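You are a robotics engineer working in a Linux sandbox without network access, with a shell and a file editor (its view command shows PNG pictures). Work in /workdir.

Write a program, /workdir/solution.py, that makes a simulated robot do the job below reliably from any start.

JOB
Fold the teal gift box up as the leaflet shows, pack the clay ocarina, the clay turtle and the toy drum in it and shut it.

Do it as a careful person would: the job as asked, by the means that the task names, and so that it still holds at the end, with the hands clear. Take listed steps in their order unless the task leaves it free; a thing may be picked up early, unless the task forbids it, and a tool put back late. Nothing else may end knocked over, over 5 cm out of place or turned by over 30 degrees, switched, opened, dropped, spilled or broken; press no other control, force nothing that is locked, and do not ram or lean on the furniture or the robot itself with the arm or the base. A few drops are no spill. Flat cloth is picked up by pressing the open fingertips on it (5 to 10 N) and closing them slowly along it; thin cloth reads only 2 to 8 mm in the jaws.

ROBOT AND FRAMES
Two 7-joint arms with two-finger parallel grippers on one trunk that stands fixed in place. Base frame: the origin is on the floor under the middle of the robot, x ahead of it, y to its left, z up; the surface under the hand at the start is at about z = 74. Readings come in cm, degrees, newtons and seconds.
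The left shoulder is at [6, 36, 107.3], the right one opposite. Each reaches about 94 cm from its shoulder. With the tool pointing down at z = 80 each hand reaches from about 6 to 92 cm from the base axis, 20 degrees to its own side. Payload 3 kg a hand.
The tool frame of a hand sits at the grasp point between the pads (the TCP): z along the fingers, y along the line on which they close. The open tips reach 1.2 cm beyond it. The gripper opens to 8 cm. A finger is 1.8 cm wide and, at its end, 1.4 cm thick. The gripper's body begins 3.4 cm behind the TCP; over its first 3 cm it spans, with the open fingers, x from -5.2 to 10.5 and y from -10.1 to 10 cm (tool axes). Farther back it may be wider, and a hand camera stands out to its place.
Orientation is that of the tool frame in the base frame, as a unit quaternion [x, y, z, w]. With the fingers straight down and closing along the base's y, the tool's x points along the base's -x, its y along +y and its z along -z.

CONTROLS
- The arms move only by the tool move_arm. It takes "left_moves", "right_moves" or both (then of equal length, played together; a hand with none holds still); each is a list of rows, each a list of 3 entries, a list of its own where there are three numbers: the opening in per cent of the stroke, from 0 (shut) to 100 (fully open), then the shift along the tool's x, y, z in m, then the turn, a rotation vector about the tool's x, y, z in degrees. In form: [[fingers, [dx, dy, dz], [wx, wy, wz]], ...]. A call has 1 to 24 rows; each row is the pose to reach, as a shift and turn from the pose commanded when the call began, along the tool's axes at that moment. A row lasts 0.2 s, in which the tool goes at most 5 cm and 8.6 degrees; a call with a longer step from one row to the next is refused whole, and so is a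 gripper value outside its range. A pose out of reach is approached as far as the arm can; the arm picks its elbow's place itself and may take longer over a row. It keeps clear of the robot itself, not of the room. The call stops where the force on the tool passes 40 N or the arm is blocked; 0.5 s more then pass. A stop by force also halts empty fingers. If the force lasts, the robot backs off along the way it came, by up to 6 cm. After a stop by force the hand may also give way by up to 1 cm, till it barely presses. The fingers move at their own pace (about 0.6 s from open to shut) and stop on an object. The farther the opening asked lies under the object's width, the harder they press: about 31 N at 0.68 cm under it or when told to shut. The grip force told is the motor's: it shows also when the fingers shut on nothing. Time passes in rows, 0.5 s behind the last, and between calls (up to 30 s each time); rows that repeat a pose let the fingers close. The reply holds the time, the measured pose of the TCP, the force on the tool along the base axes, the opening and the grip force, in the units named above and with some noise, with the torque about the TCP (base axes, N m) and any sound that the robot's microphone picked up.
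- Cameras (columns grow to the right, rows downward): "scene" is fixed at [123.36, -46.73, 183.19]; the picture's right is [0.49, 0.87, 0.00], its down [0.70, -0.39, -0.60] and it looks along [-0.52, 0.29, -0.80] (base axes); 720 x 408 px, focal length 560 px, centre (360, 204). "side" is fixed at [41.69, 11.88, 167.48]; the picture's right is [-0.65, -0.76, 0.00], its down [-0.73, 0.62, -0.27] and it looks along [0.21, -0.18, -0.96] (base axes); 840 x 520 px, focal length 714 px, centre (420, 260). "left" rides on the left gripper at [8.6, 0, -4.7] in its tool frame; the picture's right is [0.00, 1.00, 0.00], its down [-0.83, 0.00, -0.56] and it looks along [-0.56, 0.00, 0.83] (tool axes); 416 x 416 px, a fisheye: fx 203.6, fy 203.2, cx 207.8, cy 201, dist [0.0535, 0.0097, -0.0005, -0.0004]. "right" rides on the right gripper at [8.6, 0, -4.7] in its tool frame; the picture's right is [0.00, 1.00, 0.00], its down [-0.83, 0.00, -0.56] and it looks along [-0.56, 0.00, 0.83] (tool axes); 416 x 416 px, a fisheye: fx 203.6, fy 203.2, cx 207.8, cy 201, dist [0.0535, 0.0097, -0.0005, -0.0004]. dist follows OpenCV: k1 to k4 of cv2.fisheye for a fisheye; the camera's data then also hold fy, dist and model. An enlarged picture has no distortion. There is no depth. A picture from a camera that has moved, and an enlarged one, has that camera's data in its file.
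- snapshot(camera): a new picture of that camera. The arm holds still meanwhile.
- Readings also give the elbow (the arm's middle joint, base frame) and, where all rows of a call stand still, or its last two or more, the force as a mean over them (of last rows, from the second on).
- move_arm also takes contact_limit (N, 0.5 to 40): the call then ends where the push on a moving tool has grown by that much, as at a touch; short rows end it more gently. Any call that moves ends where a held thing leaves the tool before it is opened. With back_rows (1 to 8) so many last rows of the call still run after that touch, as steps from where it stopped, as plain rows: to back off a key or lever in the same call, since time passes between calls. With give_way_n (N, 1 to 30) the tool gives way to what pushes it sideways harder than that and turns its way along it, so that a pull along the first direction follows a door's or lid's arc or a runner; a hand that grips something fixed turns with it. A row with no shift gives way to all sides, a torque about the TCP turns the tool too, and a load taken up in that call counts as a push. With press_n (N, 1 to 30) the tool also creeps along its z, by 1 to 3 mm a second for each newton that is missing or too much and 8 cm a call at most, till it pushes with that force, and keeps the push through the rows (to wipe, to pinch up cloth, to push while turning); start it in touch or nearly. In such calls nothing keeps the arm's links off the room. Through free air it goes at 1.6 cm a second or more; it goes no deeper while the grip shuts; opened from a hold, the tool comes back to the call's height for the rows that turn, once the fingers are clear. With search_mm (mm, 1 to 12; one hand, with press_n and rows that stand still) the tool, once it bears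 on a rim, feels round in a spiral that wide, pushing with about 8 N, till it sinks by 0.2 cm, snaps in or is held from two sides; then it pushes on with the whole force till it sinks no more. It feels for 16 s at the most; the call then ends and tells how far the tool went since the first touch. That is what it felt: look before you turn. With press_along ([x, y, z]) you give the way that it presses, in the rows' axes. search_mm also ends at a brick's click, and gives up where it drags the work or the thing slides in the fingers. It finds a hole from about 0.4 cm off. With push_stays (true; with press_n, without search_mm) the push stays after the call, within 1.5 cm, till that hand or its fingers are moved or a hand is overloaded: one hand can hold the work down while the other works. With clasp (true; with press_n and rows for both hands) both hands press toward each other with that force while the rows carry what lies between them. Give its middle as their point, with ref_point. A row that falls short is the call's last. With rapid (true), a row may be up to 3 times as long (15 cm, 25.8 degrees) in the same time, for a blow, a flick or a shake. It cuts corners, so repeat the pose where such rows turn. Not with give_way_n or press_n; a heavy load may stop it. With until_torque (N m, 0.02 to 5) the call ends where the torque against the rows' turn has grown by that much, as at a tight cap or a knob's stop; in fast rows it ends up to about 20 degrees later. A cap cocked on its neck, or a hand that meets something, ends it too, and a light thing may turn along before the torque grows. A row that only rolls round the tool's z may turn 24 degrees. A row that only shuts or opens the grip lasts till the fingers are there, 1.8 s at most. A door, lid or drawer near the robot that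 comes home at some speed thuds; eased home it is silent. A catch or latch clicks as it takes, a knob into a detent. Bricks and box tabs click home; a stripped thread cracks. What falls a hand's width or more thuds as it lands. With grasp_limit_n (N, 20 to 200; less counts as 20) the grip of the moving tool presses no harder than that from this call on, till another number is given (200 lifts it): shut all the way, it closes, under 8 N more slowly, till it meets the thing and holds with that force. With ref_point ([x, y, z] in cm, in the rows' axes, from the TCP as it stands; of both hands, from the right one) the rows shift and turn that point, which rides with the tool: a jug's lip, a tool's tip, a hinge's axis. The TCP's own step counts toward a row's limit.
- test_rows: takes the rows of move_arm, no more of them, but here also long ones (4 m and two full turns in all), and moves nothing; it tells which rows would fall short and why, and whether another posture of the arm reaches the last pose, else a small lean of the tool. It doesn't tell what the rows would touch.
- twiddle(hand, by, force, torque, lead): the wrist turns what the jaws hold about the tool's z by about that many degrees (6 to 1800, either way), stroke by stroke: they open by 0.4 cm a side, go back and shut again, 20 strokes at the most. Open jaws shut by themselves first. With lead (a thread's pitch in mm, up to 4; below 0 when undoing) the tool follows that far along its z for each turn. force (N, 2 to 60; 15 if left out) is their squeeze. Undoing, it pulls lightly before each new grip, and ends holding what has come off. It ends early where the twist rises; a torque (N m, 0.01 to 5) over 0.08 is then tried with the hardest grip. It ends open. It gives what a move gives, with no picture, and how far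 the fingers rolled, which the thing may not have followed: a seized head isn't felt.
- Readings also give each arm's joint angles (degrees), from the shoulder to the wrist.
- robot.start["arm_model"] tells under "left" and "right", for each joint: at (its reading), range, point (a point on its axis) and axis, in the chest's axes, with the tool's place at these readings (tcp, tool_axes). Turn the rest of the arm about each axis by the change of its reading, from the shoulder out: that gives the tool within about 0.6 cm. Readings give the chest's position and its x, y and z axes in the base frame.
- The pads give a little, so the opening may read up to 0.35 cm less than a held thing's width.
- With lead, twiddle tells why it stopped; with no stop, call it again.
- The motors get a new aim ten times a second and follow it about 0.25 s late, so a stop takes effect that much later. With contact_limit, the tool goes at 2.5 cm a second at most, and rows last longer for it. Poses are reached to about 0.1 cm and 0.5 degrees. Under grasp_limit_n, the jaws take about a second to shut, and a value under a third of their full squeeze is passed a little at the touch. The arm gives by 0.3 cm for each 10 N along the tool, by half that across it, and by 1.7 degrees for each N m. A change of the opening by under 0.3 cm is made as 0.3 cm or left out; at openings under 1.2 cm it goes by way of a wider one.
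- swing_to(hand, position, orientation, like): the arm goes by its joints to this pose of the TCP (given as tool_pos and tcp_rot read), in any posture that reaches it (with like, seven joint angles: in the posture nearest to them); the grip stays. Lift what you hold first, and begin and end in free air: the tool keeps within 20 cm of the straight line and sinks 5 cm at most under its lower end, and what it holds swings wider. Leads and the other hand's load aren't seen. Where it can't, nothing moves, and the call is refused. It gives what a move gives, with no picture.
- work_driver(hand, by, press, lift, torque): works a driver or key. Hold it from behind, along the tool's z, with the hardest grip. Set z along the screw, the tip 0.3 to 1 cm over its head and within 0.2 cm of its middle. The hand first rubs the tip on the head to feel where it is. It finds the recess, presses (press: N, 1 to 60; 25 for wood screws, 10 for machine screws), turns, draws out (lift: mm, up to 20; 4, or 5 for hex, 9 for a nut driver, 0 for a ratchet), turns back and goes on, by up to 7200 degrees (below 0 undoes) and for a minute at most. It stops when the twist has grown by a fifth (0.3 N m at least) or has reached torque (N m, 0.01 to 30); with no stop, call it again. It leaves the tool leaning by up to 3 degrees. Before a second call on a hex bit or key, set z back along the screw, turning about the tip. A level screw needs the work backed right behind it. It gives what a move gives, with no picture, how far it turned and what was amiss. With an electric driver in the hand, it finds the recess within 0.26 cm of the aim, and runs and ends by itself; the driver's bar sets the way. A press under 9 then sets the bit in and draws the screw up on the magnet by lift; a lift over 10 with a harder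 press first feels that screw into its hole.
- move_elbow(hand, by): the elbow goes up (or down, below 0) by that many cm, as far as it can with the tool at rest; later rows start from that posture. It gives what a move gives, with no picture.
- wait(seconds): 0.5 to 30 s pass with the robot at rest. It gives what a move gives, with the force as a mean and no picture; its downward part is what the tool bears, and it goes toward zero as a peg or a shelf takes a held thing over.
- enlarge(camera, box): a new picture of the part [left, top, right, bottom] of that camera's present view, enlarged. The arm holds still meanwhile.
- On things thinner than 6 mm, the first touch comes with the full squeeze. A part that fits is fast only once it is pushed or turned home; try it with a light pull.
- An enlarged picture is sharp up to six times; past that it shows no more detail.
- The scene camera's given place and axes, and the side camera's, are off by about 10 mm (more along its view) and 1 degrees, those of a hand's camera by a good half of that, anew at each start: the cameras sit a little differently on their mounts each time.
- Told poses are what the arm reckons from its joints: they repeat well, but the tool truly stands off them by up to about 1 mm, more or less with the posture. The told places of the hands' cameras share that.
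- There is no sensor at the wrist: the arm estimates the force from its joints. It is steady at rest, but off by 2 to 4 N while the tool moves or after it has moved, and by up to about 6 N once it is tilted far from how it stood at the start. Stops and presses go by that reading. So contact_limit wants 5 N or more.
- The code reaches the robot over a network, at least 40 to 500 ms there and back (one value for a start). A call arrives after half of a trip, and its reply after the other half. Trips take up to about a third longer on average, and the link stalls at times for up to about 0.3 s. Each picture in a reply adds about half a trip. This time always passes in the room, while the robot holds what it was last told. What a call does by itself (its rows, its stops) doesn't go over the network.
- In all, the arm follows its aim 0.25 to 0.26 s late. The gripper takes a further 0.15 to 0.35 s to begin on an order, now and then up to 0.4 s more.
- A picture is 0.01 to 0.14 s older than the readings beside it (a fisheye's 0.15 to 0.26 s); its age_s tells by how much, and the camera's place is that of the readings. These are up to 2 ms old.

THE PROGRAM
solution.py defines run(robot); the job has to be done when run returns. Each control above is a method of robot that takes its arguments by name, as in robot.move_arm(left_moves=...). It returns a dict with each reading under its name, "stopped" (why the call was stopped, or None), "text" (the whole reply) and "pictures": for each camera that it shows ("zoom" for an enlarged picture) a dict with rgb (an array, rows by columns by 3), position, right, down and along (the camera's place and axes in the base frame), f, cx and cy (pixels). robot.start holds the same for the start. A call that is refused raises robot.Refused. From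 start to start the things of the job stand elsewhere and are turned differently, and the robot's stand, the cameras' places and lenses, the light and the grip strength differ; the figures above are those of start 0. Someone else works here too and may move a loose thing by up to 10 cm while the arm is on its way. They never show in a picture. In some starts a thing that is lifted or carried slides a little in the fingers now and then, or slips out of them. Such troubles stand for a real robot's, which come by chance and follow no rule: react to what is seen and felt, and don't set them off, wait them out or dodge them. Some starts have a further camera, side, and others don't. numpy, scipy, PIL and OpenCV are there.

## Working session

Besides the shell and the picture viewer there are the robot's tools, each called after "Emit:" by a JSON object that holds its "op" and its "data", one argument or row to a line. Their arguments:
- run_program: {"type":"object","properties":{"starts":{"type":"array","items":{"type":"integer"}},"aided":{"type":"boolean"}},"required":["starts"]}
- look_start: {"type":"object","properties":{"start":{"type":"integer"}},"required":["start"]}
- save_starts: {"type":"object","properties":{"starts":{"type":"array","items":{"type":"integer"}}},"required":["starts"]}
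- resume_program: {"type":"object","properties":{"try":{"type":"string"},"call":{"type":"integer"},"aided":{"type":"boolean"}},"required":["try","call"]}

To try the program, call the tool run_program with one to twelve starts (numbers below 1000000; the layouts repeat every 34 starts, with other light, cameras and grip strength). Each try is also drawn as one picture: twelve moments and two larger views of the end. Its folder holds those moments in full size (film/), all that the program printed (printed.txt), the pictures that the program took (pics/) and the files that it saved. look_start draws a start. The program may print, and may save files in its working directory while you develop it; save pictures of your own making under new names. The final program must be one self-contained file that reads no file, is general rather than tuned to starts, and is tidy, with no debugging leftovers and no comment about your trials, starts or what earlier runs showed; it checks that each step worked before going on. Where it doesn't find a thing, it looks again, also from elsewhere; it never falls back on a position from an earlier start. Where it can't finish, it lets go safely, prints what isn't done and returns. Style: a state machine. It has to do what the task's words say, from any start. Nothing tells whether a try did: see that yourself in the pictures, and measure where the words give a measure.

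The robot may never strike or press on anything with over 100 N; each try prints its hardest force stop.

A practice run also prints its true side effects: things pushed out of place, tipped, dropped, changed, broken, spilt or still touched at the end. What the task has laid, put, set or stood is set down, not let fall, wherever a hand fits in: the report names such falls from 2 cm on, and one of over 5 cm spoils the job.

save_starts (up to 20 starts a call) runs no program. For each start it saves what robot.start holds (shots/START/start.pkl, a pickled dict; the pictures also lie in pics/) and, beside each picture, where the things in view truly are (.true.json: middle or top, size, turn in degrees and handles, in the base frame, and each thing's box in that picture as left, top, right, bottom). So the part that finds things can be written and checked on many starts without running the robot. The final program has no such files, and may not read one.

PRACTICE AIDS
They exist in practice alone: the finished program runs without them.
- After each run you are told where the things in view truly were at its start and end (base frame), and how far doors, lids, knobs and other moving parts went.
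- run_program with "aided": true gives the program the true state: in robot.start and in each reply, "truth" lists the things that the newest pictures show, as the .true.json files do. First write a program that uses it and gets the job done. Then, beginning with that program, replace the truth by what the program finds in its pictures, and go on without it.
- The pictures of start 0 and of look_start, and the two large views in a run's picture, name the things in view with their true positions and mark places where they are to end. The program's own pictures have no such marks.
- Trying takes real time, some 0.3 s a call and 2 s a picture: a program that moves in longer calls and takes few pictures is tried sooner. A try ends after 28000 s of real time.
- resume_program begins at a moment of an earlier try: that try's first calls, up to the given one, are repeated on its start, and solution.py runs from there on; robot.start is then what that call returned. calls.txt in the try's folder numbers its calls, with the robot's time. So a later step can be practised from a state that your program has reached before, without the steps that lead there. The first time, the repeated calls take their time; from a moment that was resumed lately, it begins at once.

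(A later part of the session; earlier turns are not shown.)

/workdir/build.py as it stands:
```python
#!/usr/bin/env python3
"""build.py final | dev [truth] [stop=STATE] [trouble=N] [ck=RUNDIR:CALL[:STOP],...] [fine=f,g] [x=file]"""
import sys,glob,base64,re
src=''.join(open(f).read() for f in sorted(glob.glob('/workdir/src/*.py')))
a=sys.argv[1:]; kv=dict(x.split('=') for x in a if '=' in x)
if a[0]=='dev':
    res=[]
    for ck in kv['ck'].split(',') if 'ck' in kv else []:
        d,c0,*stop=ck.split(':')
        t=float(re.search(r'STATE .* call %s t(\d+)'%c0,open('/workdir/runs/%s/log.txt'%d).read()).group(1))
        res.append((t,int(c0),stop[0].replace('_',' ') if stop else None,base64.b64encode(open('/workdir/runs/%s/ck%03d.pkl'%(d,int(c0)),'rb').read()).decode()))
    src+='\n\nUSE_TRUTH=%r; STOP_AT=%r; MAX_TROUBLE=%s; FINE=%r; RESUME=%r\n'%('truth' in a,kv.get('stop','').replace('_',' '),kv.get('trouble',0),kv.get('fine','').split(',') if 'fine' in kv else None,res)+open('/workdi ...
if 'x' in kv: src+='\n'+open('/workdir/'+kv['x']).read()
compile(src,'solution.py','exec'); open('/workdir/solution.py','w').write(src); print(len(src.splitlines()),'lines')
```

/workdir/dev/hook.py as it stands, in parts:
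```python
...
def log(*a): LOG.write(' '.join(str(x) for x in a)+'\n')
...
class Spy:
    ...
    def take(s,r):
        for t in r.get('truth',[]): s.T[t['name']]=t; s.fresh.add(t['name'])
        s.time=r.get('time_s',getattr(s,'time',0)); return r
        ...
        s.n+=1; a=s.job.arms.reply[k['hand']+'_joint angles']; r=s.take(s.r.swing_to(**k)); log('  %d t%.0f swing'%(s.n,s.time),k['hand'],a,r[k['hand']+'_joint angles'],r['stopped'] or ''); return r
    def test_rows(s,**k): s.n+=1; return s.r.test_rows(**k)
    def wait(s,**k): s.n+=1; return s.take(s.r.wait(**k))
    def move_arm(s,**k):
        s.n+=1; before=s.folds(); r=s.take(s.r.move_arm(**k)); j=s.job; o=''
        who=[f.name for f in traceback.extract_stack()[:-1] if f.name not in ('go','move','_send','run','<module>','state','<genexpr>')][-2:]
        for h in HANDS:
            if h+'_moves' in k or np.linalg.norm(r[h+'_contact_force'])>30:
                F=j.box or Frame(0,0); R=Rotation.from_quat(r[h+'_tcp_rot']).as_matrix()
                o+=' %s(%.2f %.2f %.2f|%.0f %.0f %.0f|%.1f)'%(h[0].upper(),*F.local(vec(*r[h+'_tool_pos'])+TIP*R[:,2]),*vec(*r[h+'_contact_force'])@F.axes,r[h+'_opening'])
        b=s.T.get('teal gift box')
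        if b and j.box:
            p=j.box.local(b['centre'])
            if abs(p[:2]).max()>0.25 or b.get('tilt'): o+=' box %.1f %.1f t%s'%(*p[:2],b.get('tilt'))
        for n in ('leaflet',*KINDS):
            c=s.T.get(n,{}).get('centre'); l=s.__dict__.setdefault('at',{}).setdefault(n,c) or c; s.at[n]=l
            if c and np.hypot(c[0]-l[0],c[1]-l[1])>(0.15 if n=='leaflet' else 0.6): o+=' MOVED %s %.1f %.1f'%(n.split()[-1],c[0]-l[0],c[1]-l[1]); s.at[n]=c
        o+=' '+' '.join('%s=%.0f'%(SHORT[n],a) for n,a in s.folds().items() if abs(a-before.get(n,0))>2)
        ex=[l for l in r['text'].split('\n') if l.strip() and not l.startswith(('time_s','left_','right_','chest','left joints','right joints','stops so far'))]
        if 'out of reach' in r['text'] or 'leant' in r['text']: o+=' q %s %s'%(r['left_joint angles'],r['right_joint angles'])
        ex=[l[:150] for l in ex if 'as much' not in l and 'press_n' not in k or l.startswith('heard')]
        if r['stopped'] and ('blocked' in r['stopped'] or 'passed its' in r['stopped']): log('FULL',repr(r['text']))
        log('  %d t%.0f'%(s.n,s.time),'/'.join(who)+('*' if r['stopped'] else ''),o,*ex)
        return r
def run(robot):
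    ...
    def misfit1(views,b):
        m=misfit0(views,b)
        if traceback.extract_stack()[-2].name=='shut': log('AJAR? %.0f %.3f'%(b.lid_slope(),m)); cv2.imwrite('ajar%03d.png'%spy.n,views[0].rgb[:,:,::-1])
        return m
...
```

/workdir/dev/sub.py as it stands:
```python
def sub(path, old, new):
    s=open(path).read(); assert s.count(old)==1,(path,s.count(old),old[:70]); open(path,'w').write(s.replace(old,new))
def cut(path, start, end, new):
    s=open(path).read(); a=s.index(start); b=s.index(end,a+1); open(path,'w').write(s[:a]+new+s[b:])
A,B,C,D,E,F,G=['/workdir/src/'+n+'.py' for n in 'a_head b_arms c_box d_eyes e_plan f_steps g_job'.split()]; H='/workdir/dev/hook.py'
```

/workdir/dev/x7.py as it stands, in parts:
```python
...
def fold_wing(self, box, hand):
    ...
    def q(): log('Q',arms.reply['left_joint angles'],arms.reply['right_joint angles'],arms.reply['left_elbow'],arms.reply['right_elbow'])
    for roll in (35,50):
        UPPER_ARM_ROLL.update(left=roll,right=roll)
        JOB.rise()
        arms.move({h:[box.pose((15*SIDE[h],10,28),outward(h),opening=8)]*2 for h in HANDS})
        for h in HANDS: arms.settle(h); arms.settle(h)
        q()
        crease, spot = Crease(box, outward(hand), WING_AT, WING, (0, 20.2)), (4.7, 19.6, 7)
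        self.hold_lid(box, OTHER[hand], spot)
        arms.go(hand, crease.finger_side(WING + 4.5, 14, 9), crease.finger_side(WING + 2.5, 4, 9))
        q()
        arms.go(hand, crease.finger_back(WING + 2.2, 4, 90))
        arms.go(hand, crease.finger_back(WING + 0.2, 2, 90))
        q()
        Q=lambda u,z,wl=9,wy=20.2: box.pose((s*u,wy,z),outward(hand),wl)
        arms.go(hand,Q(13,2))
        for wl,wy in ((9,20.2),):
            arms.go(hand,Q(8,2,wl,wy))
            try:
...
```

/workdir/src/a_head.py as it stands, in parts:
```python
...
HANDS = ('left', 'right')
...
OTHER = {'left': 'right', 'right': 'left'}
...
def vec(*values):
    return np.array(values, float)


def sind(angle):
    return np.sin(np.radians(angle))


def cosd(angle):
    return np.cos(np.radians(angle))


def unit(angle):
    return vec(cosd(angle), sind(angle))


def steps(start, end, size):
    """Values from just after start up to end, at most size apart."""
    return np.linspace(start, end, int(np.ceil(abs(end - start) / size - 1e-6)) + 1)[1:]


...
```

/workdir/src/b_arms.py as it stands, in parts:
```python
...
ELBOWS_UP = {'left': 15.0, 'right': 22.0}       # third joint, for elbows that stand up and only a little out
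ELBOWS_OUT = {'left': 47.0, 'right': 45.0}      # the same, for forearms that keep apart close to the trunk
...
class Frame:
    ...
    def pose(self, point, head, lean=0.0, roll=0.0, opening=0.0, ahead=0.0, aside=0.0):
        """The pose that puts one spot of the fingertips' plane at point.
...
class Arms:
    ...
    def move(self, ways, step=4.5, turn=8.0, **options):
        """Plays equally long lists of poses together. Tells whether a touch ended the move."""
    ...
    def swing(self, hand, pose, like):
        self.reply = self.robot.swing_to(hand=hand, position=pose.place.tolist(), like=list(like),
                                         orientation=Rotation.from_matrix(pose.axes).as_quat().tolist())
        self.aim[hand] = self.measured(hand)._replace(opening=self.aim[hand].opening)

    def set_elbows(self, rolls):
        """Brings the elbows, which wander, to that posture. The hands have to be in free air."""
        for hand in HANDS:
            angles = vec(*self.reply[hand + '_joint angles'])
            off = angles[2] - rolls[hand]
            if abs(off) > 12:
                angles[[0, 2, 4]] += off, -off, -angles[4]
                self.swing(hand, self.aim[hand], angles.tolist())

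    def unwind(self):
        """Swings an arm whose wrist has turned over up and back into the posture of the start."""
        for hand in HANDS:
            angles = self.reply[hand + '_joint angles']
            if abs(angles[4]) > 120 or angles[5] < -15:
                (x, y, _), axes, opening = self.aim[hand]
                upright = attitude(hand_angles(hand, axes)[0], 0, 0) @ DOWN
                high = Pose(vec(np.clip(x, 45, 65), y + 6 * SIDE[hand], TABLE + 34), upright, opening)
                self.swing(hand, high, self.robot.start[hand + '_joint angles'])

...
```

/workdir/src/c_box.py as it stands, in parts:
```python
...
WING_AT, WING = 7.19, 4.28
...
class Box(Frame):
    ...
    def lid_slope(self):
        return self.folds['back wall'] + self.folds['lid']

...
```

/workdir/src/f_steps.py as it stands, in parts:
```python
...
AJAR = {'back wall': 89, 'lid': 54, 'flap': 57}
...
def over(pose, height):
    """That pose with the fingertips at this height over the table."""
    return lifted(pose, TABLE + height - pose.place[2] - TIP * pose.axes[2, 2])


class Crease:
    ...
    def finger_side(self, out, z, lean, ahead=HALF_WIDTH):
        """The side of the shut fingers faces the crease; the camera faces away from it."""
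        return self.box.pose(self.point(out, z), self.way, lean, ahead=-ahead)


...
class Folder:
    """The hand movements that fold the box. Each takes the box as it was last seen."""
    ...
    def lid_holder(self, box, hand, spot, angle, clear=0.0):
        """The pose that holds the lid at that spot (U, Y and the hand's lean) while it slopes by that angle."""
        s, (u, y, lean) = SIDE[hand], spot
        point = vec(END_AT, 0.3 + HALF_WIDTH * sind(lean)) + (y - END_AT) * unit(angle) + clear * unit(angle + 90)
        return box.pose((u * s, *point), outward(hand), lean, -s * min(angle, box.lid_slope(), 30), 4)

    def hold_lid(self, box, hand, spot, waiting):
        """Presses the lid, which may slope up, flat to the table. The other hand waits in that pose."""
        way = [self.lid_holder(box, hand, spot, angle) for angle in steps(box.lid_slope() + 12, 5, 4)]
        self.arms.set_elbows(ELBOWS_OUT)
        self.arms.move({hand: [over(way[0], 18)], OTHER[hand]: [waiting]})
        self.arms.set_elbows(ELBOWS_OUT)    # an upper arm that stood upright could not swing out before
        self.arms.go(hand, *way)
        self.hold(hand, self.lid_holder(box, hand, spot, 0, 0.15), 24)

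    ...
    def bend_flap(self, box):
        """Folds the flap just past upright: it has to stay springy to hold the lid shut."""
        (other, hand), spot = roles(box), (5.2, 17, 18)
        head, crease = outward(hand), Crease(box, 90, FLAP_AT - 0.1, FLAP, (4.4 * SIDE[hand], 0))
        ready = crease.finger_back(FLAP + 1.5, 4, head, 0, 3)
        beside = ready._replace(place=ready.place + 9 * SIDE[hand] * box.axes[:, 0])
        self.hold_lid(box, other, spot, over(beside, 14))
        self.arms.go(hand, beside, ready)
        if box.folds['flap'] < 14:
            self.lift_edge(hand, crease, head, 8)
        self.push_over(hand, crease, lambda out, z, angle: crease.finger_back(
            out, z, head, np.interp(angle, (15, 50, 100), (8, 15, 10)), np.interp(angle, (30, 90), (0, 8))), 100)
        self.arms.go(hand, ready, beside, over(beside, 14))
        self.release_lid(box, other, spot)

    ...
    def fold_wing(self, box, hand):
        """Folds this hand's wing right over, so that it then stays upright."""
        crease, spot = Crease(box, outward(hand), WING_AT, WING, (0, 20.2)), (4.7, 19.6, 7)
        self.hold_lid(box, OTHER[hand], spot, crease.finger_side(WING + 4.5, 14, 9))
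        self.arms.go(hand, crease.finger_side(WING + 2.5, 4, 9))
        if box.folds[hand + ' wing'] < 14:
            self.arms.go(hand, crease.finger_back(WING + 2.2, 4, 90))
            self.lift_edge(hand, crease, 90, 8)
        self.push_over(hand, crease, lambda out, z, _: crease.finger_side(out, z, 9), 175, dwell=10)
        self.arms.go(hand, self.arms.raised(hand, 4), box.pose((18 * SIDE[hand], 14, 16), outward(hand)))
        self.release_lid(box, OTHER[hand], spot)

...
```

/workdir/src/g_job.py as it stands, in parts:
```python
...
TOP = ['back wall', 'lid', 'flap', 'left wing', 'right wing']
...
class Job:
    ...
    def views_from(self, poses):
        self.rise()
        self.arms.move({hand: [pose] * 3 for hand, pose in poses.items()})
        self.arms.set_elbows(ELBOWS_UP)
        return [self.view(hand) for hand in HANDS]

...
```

```bash
cd /workdir && PYTHONPATH=dev python3 - <<'E'
from sub import *
cut(B,'    def set_elbows(self, rolls):','    def unwind(self):','''    def raise_elbows(self):
        """Brings the elbows, which wander, back up. The hands have to be in free air."""
        for hand in HANDS:
            angles = vec(*self.reply[hand + '_joint angles'])
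            off = angles[2] - ELBOWS_UP[hand]
            if abs(off) > 12:
                angles[[0, 2, 4]] += off, -off, -angles[4]
                self.swing(hand, self.aim[hand], angles.tolist())

    def spread_elbows(self):
        """Tilts both upper arms outward, so that the forearms keep apart when the hands work close together."""
        for hand in HANDS:
            angles = vec(*self.reply[hand + '_joint angles'])
            ahead = angles[1] * cosd(angles[2])
            roll = np.degrees(np.arctan2(ELBOWS_OUT, ahead))
            angles[:3] = angles[0] + angles[2] - roll, np.hypot(ELBOWS_OUT, ahead), roll
            self.swing(hand, self.aim[hand], angles.tolist())

''')
import re
s=open(B).read()
s=re.sub(r"ELBOWS_OUT = .*","ELBOWS_OUT = 17.0                               # sideways tilt of the upper arms for work close to the trunk",s)
open(B,'w').write(s)
sub(F,'''    def hold_lid(self, box, hand, spot, waiting):
        """Presses the lid, which may slope up, flat to the table. The other hand waits in that pose."""
        way = [self.lid_holder(box, hand, spot, angle) for angle in steps(box.lid_slope() + 12, 5, 4)]
        self.arms.set_elbows(ELBOWS_OUT)
        self.arms.move({hand: [over(way[0], 18)], OTHER[hand]: [waiting]})
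        self.arms.set_elbows(ELBOWS_OUT)    # an upper arm that stood upright could not swing out before
        self.arms.go(hand, *way)
''','''    def hold_lid(self, box, hand, spot):
        """Presses the lid, which may slope up, flat to the table."""
        way = [self.lid_holder(box, hand, spot, angle) for angle in steps(box.lid_slope() + 12, 5, 4)]
        self.arms.spread_elbows()
        self.arms.go(hand, over(way[0], 18), *way)
''')
sub(F,'''        self.hold_lid(box, other, spot, over(beside, 14))
        self.arms.go(hand, beside, ready)
''','''        self.hold_lid(box, other, spot)
        self.arms.go(hand, over(beside, 14), beside, ready)
''')
sub(F,'''        self.hold_lid(box, OTHER[hand], spot, crease.finger_side(WING + 4.5, 14, 9))
        self.arms.go(hand, crease.finger_side(WING + 2.5, 4, 9))
''','''        self.hold_lid(box, OTHER[hand], spot)
        self.arms.go(hand, crease.finger_side(WING + 4.5, 14, 9), crease.finger_side(WING + 2.5, 4, 9))
''')
sub(G,"self.arms.set_elbows(ELBOWS_UP)","self.arms.raise_elbows()")
sub(H,"        if 'out of reach' in r['text'] or 'leant' in r['text']: o+=","        if 'out of reach' in r['text'] or 'leant' in r['text'] or who[0] in ('bend_flap','fold_wing') or who[0]=='push_over' and j.loose==TOP: o+=")
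E
cat > dev/x10.py <<'E'
push0=Folder.push_over
def push_over(self,hand,crease,finger,top,*a,**k):
    arms=self.arms; robot=arms.robot.r; go0=arms.go; n=[0]
    def go(h,*p,**o):
        r=go0(h,*p,**o); n[0]+=1
        if n[0]==2:
            place,axes,_=arms.aim[h]; d=-crease.box.axes@vec(*unit(crease.way),0)
            rows=[[0.0,((d*0.5*k+vec(0,0,0.5))@axes/100).tolist(),[0,0,0]] for k in range(1,20)]
            t=robot.test_rows(**{h+'_moves':rows}); log('   MARGIN',[l[:60]+l[l.find('('):][:60] for l in t['text'].split('\n') if 'row' in l or 'reach' in l][:1])
        return r
    arms.go=go
    try: push0(self,hand,crease,finger,top,*a,**k)
    finally: arms.go=go0
Folder.push_over=push_over
E
grep -n "set_elbows\|ELBOWS" src/*.py; ./build.py dev trouble=3 ck=068_start77:217:pack,068_start79:167:pack x=dev/x10.py
```

```text
src/b_arms.py:12:ELBOWS_UP = {'left': 15.0, 'right': 22.0}       # third joint, for elbows that stand up and only a little out
src/b_arms.py:13:ELBOWS_OUT = 17.0                               # sideways tilt of the upper arms for work close to the trunk
src/b_arms.py:185:            off = angles[2] - ELBOWS_UP[hand]
src/b_arms.py:195:            roll = np.degrees(np.arctan2(ELBOWS_OUT, ahead))
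src/b_arms.py:196:            angles[:3] = angles[0] + angles[2] - roll, np.hypot(ELBOWS_OUT, ahead), roll
1777 lines
```

Emit:
{"op": "resume_program", "data": {
  "try": "068_start77",
  "call": 217,
  "aided": true
}}

```text
start 77: the program ran to its end; ended at 715 s after 107 calls; force stops 0; side effects: none; picture: runs/073_start77/film.png
truly, at the start (base frame, cm): teal gift box middle [51.4, -10.8, 74.1], turned 108.0 degrees; clay ocarina middle [72.5, 4.1, 75.1], turned 40.0 degrees; teal gift box inside top [51.2, -10.9, 74.3], turned 108.0 degrees; clay turtle middle [52.6, 6.5, 75.1], turned -141.0 degrees; toy drum middle [40.8, 9.4, 75.1], turned -163.0 degrees; leaflet middle [47.4, 25.2, 87.3], turned 1.0 degrees; teal gift box left side middle [54.6, -20.5, 74.1], turned to -0.0 degrees (shut 90.0, open 0.0); teal gift box left front ear middle [63.8, -17.4, 74.1], turned to -0.0 degrees (shut 90.0, open 0.0); teal gift box left back ear middle [45.4, -23.5, 74.1], turned to 0.0 degrees (shut 90.0, open 0.0); teal gift box front wall middle [60.6, -7.8, 74.1], turned to -0.0 degrees (shut 90.0, open 0.0); teal gift box right front ear middle [57.4, 1.9, 74.1], turned to -0.0 degrees (shut 90.0, open 0.0); teal gift box wall top middle [63.4, -6.9, 74.1], turned to -0.0 degrees (shut 90.0, open 0.0); teal gift box back wall middle [42.1, -13.9, 74.1], turned to -0.0 degrees (shut 90.0, open 0.0); teal gift box inner wall middle [66.1, -6.0, 74.1], turned to -0.0 degrees (shut 90.0, open 0.0); teal gift box right side middle [48.2, -1.1, 74.1], turned to -0.0 degrees (shut 90.0, open 0.0); teal gift box left lid wing middle [36.0, -25.5, 74.1], turned to 0.0 degrees (shut 90.0, open 0.0)
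truly, at the end (base frame, cm): teal gift box middle [61.4, -9.2, 74.1], turned 89.0 degrees; clay ocarina middle [72.5, 4.1, 75.1], turned 40.0 degrees; teal gift box inside top [61.2, -9.2, 74.3], turned 89.0 degrees; clay turtle middle [52.6, 6.5, 75.1], turned -141.0 degrees; toy drum middle [40.8, 9.4, 75.1], turned -163.0 degrees; teal gift box right lid wing middle [43.7, 0.4, 79.6], turned to 0.3 degrees (shut 90.0, open 0.0); teal gift box left lid wing middle [43.2, -17.9, 79.6], turned to 0.2 degrees (shut 90.0, open 0.0); leaflet middle [47.4, 25.2, 87.3], turned 1.0 degrees; teal gift box right back ear middle [54.4, -4.2, 76.7], turned to 85.1 degrees (shut 90.0, open 0.0); teal gift box left back ear middle [54.3, -13.8, 76.7], turned to 86.0 degrees (shut 90.0, open 0.0); teal gift box lid flap middle [37.2, -8.6, 84.4], turned to 47.9 degrees (shut 90.0, open 0.0); teal gift box right side middle [61.6, -1.5, 76.7], turned to 90.3 degrees (shut 90.0, open 0.0); teal gift box left side middle [61.2, -16.8, 76.7], turned to 90.7 degrees (shut 90.0, open 0.0); teal gift box lid middle [43.7, -8.8, 79.4], turned to -0.9 degrees (shut 90.0, open 0.0); teal gift box back wall middle [51.9, -9.0, 75.3], turned to 27.2 degrees (shut 90.0, open 0.0); teal gift box wall top middle [68.2, -9.3, 79.3], turned to 82.1 degrees (shut 90.0, open 0.0)
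truly, parts that move: teal gift box left side turns from 90 (shut) to 0 (open) degrees: -0 at the start, -0 to 90.9 on the way, 90.7 at the end; teal gift box left front ear turns from 90 (shut) to 0 (open) degrees: -0 at the start, -0 to -0 on the way, -0 at the end; teal gift box left back ear turns from 90 (shut) to 0 (open) degrees: 0 at the start, 0 to 123.6 on the way, 86 at the end; teal gift box front wall turns from 90 (shut) to 0 (open) degrees: -0 at the start, -0 to 89.5 on the way, 89.5 at the end; teal gift box right front ear turns from 90 (shut) to 0 (open) degrees: -0 at the start, -0 to -0 on the way, -0 at the end; teal gift box wall top turns from 90 (shut) to 0 (open) degrees: -0 at the start, -0 to 82.1 on the way, 82.1 at the end; teal gift box back wall turns from 90 (shut) to 0 (open) degrees: -0 at the start, -0 to 89.6 on the way, 27.2 at the end; teal gift box inner wall turns from 90 (shut) to 0 (open) degrees: -0 at the start, -0 to 97 on the way, 97 at the end
Trouble with wings: the left hand fell short of its pose
Trouble with wings: the left hand fell short of its pose
While letting go: the left hand fell short of its pose
Trouble with wings: the left hand fell short of its pose
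```

```bash
cd /workdir && cat > qq.sh <<'E'
#!/bin/bash
# qq.sh RUN : elbows, margins, looks
grep -E "^STATE|^LOOK|^##|swing (left|right)|AJAR|END|MOVED leaf|reach|Error|MARGIN| q \[" /workdir/runs/$1*/log.txt | sed -E 's/\.[0-9]+([],])/\1/g; s/box -?[0-9.]+ -?[0-9.]+ t[0-9]+//; s/, / /g; s/ +/ /g' | cut -c1-150
E
chmod +x qq.sh; ./qq.sh 073
```

```text
STATE back wall call 217 t482
 218 t486 swing left [29 -1 5 125 0 55 -55] [-60 8 96 125 -10 56 -47] 
 219 t490 swing right [-12 -15 26 139 7 54 -80] [-116 19 134 138 -17 56 -61] 
 224 t502 bend_flap/send L(4.28 32.55 4.06|-2 -1 0|0.0) q [-71 -27 140 140 52 23 -68] [-99 -35 134 140 92 37 -134]
 234 t520 push_over/send L(4.46 30.84 0.23|-0 1 -0|0.0) q [-71 -37 143 137 56 16 -68] [-99 -35 134 140 92 37 -134]
 235 t524 push_over/send L(4.37 26.55 3.06|-2 5 1|0.0) f=94 q [-78 -33 145 136 70 11 -87] [-99 -35 134 140 92 37 -134]
 MARGIN ['left hand would fall short: row 15 16 17 18 19 (row 15: (row 15: the arm would meet the other arm; short by 0.7 cm a']
 236 t526 push_over/send L(4.50 29.43 1.82|-1 2 2|0.0) f=47 q [-64 -40 137 138 65 13 -73] [-99 -35 134 140 92 37 -134]
 237 t528 bend_flap/send L(13.47 32.50 13.94|1 2 -2|0.0) q [-11 -19 71 157 39 32 -65] [-99 -35 134 140 92 37 -134]
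 241 t536 swing left [-33 2 68 123 -2 55 -54] [-15 0 49 123 -1 55 -55] 
 242 t541 swing right [-115 18 131 137 -16 55 -62] [12 -12 2 138 0 53 -75] 
LOOK 244 (61.3 -9.1 89.2) mis 0.035 cpu 0.3 err 0.05 -0.05 0.2 bw=-1/-0 l=1/0 f=45/47 lw=-0/0 rw=0/0
STATE back wall call 244 t541
 262 t598 swing left [-43 19 80 119 -22 59 -42] [8 4 24 119 -2 56 -56] 
 263 t599 swing right [11 -8 2 134 0 54 -75] [-6 -9 19 134 4 54 -77] 
LOOK 265 (61.3 -9.2 89.0) mis 0.029 cpu 0.3 err 0.09 -0.07 -0.0 bw=25/26 l=1/-0 f=48/48 lw=0/0 rw=1/0
STATE back wall call 265 t599
STATE wings call 265 t599
 266 t602 swing left [8 4 24 119 -1 56 -56] [-34 10 69 119 -11 57 -49] 
 267 t607 swing right [-5 -9 19 134 4 54 -77] [-116 13 131 134 -11 55 -65] 
 272 t618 fold_wing/send L(14.90 20.30 3.90|-1 0 0|0.0) q [-1 25 32 145 -29 10 -34] [-99 -31 141 143 78 24 -117]
 273 t621 fold_wing/send L(14.94 20.27 4.11|-1 0 -2|0.0) q [31 19 7 143 -8 17 45] [-99 -31 141 143 78 24 -117]
 278 t630 touch/send* L(12.94 20.22 -0.01|1 2 -1|0.0) q [35 28 5 138 -10 13 48] [-99 -31 141 143 78 24 -117] left hand out of reach approached as far 
 280 t632 touch/send L(12.94 20.22 -0.01|1 2 -1|0.0) q [35 28 5 138 -10 13 48] [-99 -31 141 143 78 24 -117] left hand out of reach approached as far a
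## Trouble with wings: the left hand fell short of its pose
 285 t642 swing right [-48 -19 60 134 20 56 -90] [-15 -10 28 135 6 53 -79] 
LOOK 287 (61.3 -9.2 88.9) mis 0.032 cpu 0.3 err 0.10 -0.08 -0.1 bw=26/27 l=0/-1 f=48/48 lw=0/0 rw=0/0
STATE wings call 287 t642
 288 t646 swing left [24 3 8 119 -0 56 -57] [-34 10 69 119 -11 57 -50] 
 289 t650 swing right [-15 -10 28 135 6 53 -79] [-109 16 126 135 -15 55 -62] 
 294 t661 fold_wing/send L(14.83 20.24 3.85|-0 1 -1|0.0) q [-1 25 32 145 -29 10 -34] [-98 -32 141 143 78 24 -117]
 295 t664 fold_wing/send L(14.93 20.21 3.98|-1 1 -1|0.0) q [28 20 8 144 -14 14 30] [-98 -32 141 143 78 24 -117] left hand out of reach approached as f
 296 t665 lift_edge/send L(14.93 20.27 4.00|-1 2 -2|0.0) q [29 19 8 144 -14 14 30] [-98 -32 141 143 78 24 -117] left hand out of reach approached as f
## Trouble with wings: the left hand fell short of its pose
 297 t666 free/send L(14.94 20.27 3.99|-1 2 -1|0.0) q [29 19 8 144 -14 14 30] [-98 -32 141 143 78 24 -117] left hand out of reach approached as far as
## While letting go: the left hand fell short of its pose
 301 t673 swing right [-47 -18 59 134 19 56 -88] [-15 -10 29 135 6 54 -79] 
LOOK 303 (61.3 -9.2 88.7) mis 0.032 cpu 0.3 err 0.11 -0.09 -0.3 bw=27/28 l=1/-0 f=48/48 lw=0/0 rw=0/0
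STATE wings call 303 t673
 304 t677 swing left [21 3 11 119 -0 56 -58] [-35 10 70 119 -11 57 -50] 
 305 t681 swing right [-15 -10 29 135 6 54 -79] [-118 13 134 135 -11 54 -65] 
 310 t692 fold_wing/send L(14.92 20.23 3.85|-2 0 0|0.0) q [-1 25 32 145 -29 10 -34] [-98 -32 141 143 78 24 -117]
 311 t695 fold_wing/send L(14.96 20.22 3.97|-0 -1 -0|0.0) q [31 20 7 143 -8 17 45] [-98 -32 141 143 78 24 -117]
 316 t704 touch/send L(12.95 20.14 0.02|3 -2 -2|0.0) q [35 27 4 138 -10 13 48] [-98 -32 141 143 78 24 -117] left hand out of reach approached as far a
## Trouble with wings: the left hand fell short of its pose
 321 t714 swing right [-47 -18 59 134 18 56 -88] [-15 -10 29 135 6 54 -79] 
LOOK 323 (61.3 -9.2 88.6) mis 0.029 cpu 0.3 err 0.02 -0.07 -0.4 bw=26/27 l=1/-1 f=47/48 lw=0/0 rw=0/0
END t714 rbe=86 lbe=85 rs=91 ls=90 rw=0 lw=0 bw=27 l=-1 wt=82 iw=97 f=48 fw=90
```

```bash
cd /workdir; PYTHONPATH=dev python3 - <<'E'
from sub import *
cut(B,'    def raise_elbows(self):','    def unwind(self):','''    def set_elbows(self, rolls):
        """Brings the elbows, which wander, to that posture. The hands have to be in free air."""
        for hand in HANDS:
            angles = vec(*self.reply[hand + '_joint angles'])
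            off = angles[2] - rolls[hand]
            if abs(off) > 12:
                angles[[0, 2, 4]] += off, -off, -angles[4]
                self.swing(hand, self.aim[hand], angles.tolist())

    def make_room(self, hand):
        """Close to the trunk, lowers an elbow that stands outward: that takes its forearm away from the other one."""
        _, pitch, roll, *_ = self.reply[hand + '_joint angles']
        if self.aim[hand].place[0] < 52 and pitch * sind(roll) > 2:
            self.reply = self.robot.move_elbow(hand=hand, by=-2.5)
            self.stale.add(hand)

''')
import re
s=open(B).read()
s=re.sub(r"ELBOWS_OUT = .*","ELBOWS_OUT = {'left': 45.0, 'right': 42.0}      # the same, for forearms that keep apart close to the trunk",s)
open(B,'w').write(s)
sub(F,'''        self.arms.spread_elbows()
        self.arms.go(hand, over(way[0], 18), *way)
''','''        self.arms.set_elbows(ELBOWS_OUT)
        self.arms.go(hand, over(way[0], 18), *way)
        self.arms.make_room(hand)
''')
sub(F,'''crease.finger_side(WING + 2.5, 4, 9))
''','''crease.finger_side(WING + 2.5, 4, 9))
        self.arms.make_room(hand)
''')
sub(G,"self.arms.raise_elbows()","self.arms.set_elbows(ELBOWS_UP)")
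sub(H,"    def test_rows(s,**k):","""    def move_elbow(s,**k):
        s.n+=1; a=s.job.arms.reply[k['hand']+'_joint angles']; r=s.take(s.r.move_elbow(**k)); log('  %d t%.0f swing'%(s.n,s.time),k['hand'],'elbow',a,r[k['hand']+'_joint angles'],r['stopped'] or '','SHORT'*('out of reach' in r['text'])); return r
    def test_rows(s,**k):""")
E
./build.py dev trouble=3 ck=068_start77:217:pack,068_start79:167:pack x=dev/x10.py
```

```text
1779 lines
```

Emit:
{"op": "resume_program", "data": {
  "try": "068_start77",
  "call": 217,
  "aided": true
}}

```text
start 77: the program ran to its end; ended at 739 s after 120 calls; force stops 0; side effects: none; picture: runs/074_start77/film.png
truly, at the start (base frame, cm): teal gift box middle [51.4, -10.8, 74.1], turned 108.0 degrees; clay ocarina middle [72.5, 4.1, 75.1], turned 40.0 degrees; teal gift box inside top [51.2, -10.9, 74.3], turned 108.0 degrees; clay turtle middle [52.6, 6.5, 75.1], turned -141.0 degrees; toy drum middle [40.8, 9.4, 75.1], turned -163.0 degrees; leaflet middle [47.4, 25.2, 87.3], turned 1.0 degrees; teal gift box left side middle [54.6, -20.5, 74.1], turned to -0.0 degrees (shut 90.0, open 0.0); teal gift box left front ear middle [63.8, -17.4, 74.1], turned to -0.0 degrees (shut 90.0, open 0.0); teal gift box left back ear middle [45.4, -23.5, 74.1], turned to 0.0 degrees (shut 90.0, open 0.0); teal gift box front wall middle [60.6, -7.8, 74.1], turned to -0.0 degrees (shut 90.0, open 0.0); teal gift box right front ear middle [57.4, 1.9, 74.1], turned to -0.0 degrees (shut 90.0, open 0.0); teal gift box wall top middle [63.4, -6.9, 74.1], turned to -0.0 degrees (shut 90.0, open 0.0); teal gift box back wall middle [42.1, -13.9, 74.1], turned to -0.0 degrees (shut 90.0, open 0.0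); teal gift box inner wall middle [66.1, -6.0, 74.1], turned to -0.0 degrees (shut 90.0, open 0.0); teal gift box right side middle [48.2, -1.1, 74.1], turned to -0.0 degrees (shut 90.0, open 0.0); teal gift box left lid wing middle [36.0, -25.5, 74.1], turned to 0.0 degrees (shut 90.0, open 0.0)
truly, at the end (base frame, cm): teal gift box middle [61.5, -9.2, 74.1], turned 89.0 degrees; clay ocarina middle [72.5, 4.1, 75.1], turned 40.0 degrees; teal gift box inside top [61.4, -9.2, 74.3], turned 89.0 degrees; clay turtle middle [52.6, 6.5, 75.1], turned -141.0 degrees; toy drum middle [40.8, 9.4, 75.1], turned -163.0 degrees; teal gift box left lid wing middle [44.2, -15.8, 81.2], turned to 96.1 degrees (shut 90.0, open 0.0); teal gift box right lid wing middle [44.5, -1.8, 81.2], turned to 96.0 degrees (shut 90.0, open 0.0); teal gift box right back ear middle [54.6, -4.2, 76.7], turned to 85.0 degrees (shut 90.0, open 0.0); teal gift box left back ear middle [54.4, -13.8, 76.7], turned to 86.3 degrees (shut 90.0, open 0.0); leaflet middle [47.4, 25.2, 87.3], turned 1.0 degrees; teal gift box lid flap middle [37.3, -8.6, 84.2], turned to 47.8 degrees (shut 90.0, open 0.0); teal gift box right side middle [61.7, -1.5, 76.7], turned to 90.3 degrees (shut 90.0, open 0.0); teal gift box left side middle [61.4, -16.8, 76.7], turned to 90.9 degrees (shut 90.0, open 0.0); teal gift box lid middle [43.8, -8.8, 79.3], turned to -0.3 degrees (shut 90.0, open 0.0); teal gift box back wall middle [52.1, -8.9, 75.3], turned to 26.3 degrees (shut 90.0, open 0.0); teal gift box wall top middle [68.4, -9.3, 79.3], turned to 82.1 degrees (shut 90.0, open 0.0)
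truly, parts that move: teal gift box left side turns from 90 (shut) to 0 (open) degrees: -0 at the start, -0 to 91.5 on the way, 90.9 at the end; teal gift box left front ear turns from 90 (shut) to 0 (open) degrees: -0 at the start, -0 to -0 on the way, -0 at the end; teal gift box left back ear turns from 90 (shut) to 0 (open) degrees: 0 at the start, 0 to 126.5 on the way, 86.3 at the end; teal gift box front wall turns from 90 (shut) to 0 (open) degrees: -0 at the start, -0 to 89.5 on the way, 89.5 at the end; teal gift box right front ear turns from 90 (shut) to 0 (open) degrees: -0 at the start, -0 to -0 on the way, -0 at the end; teal gift box wall top turns from 90 (shut) to 0 (open) degrees: -0 at the start, -0 to 82.1 on the way, 82.1 at the end; teal gift box back wall turns from 90 (shut) to 0 (open) degrees: -0 at the start, -0 to 89.7 on the way, 26.3 at the end; teal gift box inner wall turns from 90 (shut) to 0 (open) degrees: -0 at the start, -0 to 97 on the way, 97 at the end
The box is folded, packed and shut.
```

```bash
cd /workdir && ./qq.sh 074
```

```text
STATE back wall call 217 t482
 218 t484 swing left [29 -1 5 125 0 55 -55] [1 -1 33 125 0 55 -56] 
 219 t485 swing right [-12 -15 26 139 7 54 -80] [-19 -16 34 139 10 54 -82] 
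 221 t491 swing right elbow [-7 27 35 148 39 1 -104] [-22 32 36 148 -32 1 -48] 
 225 t500 bend_flap/send L(4.39 32.56 4.02|1 1 -2|0.0) q [30 22 24 143 -28 15 -9] [-19 33 32 148 -32 -0 -47]
 239 t522 push_over/send L(4.37 30.86 0.26|1 1 -0|0.0) q [48 27 6 138 -46 12 8] [-18 33 32 147 -32 -0 -47]
 240 t526 push_over/send L(4.32 26.63 3.09|-1 6 2|0.0) f=90 q [43 25 4 139 -52 4 8] [-18 33 32 147 -32 -0 -47]
 MARGIN ['every row is in reachh']
 241 t528 push_over/send L(4.35 29.58 1.76|-2 1 1|0.0) f=44 q [56 25 -3 139 -58 9 20] [-18 33 32 147 -32 -0 -47]
 242 t530 bend_flap/send L(13.43 32.63 13.93|-1 0 -1|0.0) q [8 -11 49 159 22 27 -53] [-18 33 32 147 -32 -0 -47]
 246 t537 swing left [-2 0 36 123 -0 55 -56] [-2 0 36 123 -0 55 -55] 
 247 t541 swing right [-98 27 117 136 -28 59 -52] [12 -12 2 138 0 54 -75] 
LOOK 249 (61.3 -9.3 88.9) mis 0.035 cpu 0.3 err 0.08 -0.01 -0.1 bw=-1/-0 l=1/0 f=42/44 lw=-0/0 rw=0/0
STATE back wall call 249 t541
 267 t598 swing left [-38 13 73 118 -15 58 -47] [15 4 17 119 -1 56 -57] 
 268 t599 swing right [11 -9 2 135 0 53 -74] [-5 -9 19 134 3 54 -77] 
LOOK 270 (61.5 -9.3 88.3) mis 0.029 cpu 0.3 err 0.04 -0.05 0.3 bw=25/27 l=2/-0 f=47/48 lw=0/0 rw=1/0
STATE back wall call 270 t599
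STATE wings call 270 t599
 271 t602 swing left [15 4 17 119 -1 56 -57] [-7 5 41 119 -4 56 -55] 
 272 t603 swing right [-5 -9 19 134 3 54 -77] [-20 -10 34 134 7 54 -80] 
 274 t609 swing right elbow [0 23 25 149 -7 10 -56] [-20 30 39 146 -42 16 -30] 
 278 t616 fold_wing/send L(14.87 20.27 3.87|-0 1 -1|0.1) q [9 22 24 145 -11 9 -48] [-8 29 27 146 -52 7 -20]
 279 t618 swing left elbow [9 22 24 145 -11 9 -48] [-13 30 42 142 -48 16 -20] 
 280 t621 fold_wing/send L(14.88 20.28 4.04|-1 1 -2|0.1) q [10 22 24 141 -28 19 58] [-8 29 27 146 -52 7 -20]
 290 t640 push_over/send L(12.33 20.20 0.27|1 -1 -2|0.1) q [-5 37 35 136 -57 15 -12] [-8 29 27 146 -52 7 -20]
 291 t646 push_over/send L(5.89 20.09 2.08|3 -1 3|0.1) lw=139 q [-1 39 40 130 -53 21 -10] [-8 29 26 146 -52 7 -20]
 292 t650 push_over/send L(5.11 20.11 0.59|3 0 6|0.1) lw=171 q [1 42 37 127 -55 20 -8] [-8 29 27 146 -52 7 -20]
 MARGIN ['left hand would fall short: row 11 12 13 14 15 16 17 (row 11: the arm would meet the other arm; short by 0.4 cm a']
 293 t653 push_over/send L(9.16 20.13 3.06|-2 1 -0|0.0) lw=96 q [-6 36 41 134 -52 19 -13] [-8 29 27 146 -52 7 -20]
 294 t654 fold_wing/send L(17.97 13.96 15.93|-2 1 -2|0.0) q [-39 20 70 135 -29 41 -38] [-8 29 27 146 -52 7 -20]
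 298 t663 swing left [-41 18 78 118 -21 59 -44] [8 4 24 119 -2 56 -57] 
 299 t668 swing right [-95 24 113 134 -26 59 -53] [10 -9 4 135 0 53 -74] 
LOOK 301 (61.5 -9.3 88.5) mis 0.034 cpu 0.3 err 0.08 -0.09 0.5 bw=25/26 l=1/-0 f=48/48 lw=99/96 rw=1/1
STATE wings call 301 t668
 302 t670 swing left [8 4 24 119 -2 56 -57] [-8 5 41 119 -4 56 -55] 
 303 t672 swing right [10 -9 4 135 0 53 -74] [-20 -11 34 135 8 54 -80] 
 305 t677 swing left elbow [16 35 26 127 -17 20 -35] [1 41 39 125 -40 25 -20] 
 309 t684 fold_wing/send R(-14.82 20.15 3.90|-0 1 1|0.0) q [8 40 32 126 -46 19 -13] [-7 13 27 160 25 5 -95]
 310 t686 swing right elbow [-7 13 27 160 25 5 -95] [-44 22 46 157 -50 9 -39] 
 311 t690 fold_wing/send R(-14.83 20.20 4.02|0 1 -0|0.0) q [8 40 32 126 -46 19 -13] [-12 13 24 158 -29 11 42]
 323 t711 push_over/send R(-12.19 20.28 0.31|-1 -1 -0|0.0) q [8 40 32 126 -46 19 -13] [-29 30 32 150 -68 7 -19]
 324 t716 push_over/send R(-5.80 20.15 2.16|-3 -0 2|0.0) rw=140 q [8 40 32 126 -46 19 -13] [-24 29 39 148 -61 11 -17]
 325 t720 push_over/send R(-5.00 20.17 0.63|0 1 6|0.0) rw=171 q [8 40 32 126 -46 19 -13] [-19 32 34 146 -65 10 -12]
 MARGIN ['right hand would fall short: row 11 12 13 14 15 16 17,(row 11: the arm would meet the other arm; short by 0.5 cm a']
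 326 t723 push_over/send R(-9.04 20.20 3.12|2 2 1|0.0) rw=96 q [8 40 32 126 -46 19 -13] [-32 26 42 152 -57 10 -24]
 327 t725 fold_wing/send R(-18.00 14.06 16.06|2 2 0|0.0) q [8 40 32 126 -46 19 -13] [-91 23 100 150 -37 40 -49]
 331 t734 swing left [-38 12 73 119 -14 57 -48] [15 4 17 119 -1 56 -57] 
 332 t738 swing right [-92 27 110 133 -29 60 -51] [16 -9 -1 135 -0 54 -74] 
LOOK 334 (61.5 -9.2 88.6) mis 0.039 cpu 0.3 err 0.04 -0.00 -0.4 bw=25/26 l=1/-0 f=47/48 lw=100/96 rw=97/96
STATE wings call 334 t738
## The box is folded packed and shut.
END t738 rbe=86 lbe=85 rs=91 ls=90 rw=96 lw=96 bw=26 l=-0 wt=82 iw=97 f=48 fw=90
```

```bash
cd /workdir; PYTHONPATH=dev python3 - <<'E'
from sub import *
sub(F,"175, dwell=10)","175, dwell=7)")
sub(H,"cv2.imwrite('ajar%03d.png'%spy.n,views[0].rgb[:,:,::-1])","cv2.imwrite('ajar%03d.png'%spy.n,views[0].rgb[:,:,::-1].astype(np.uint8))")
sub(H," or who[0] in ('bend_flap','fold_wing') or who[0]=='push_over' and j.loose==TOP: o+="," or who[0] in ('bend_flap','fold_wing'): o+=")
E
./build.py dev trouble=6
```

```text
1764 lines
```

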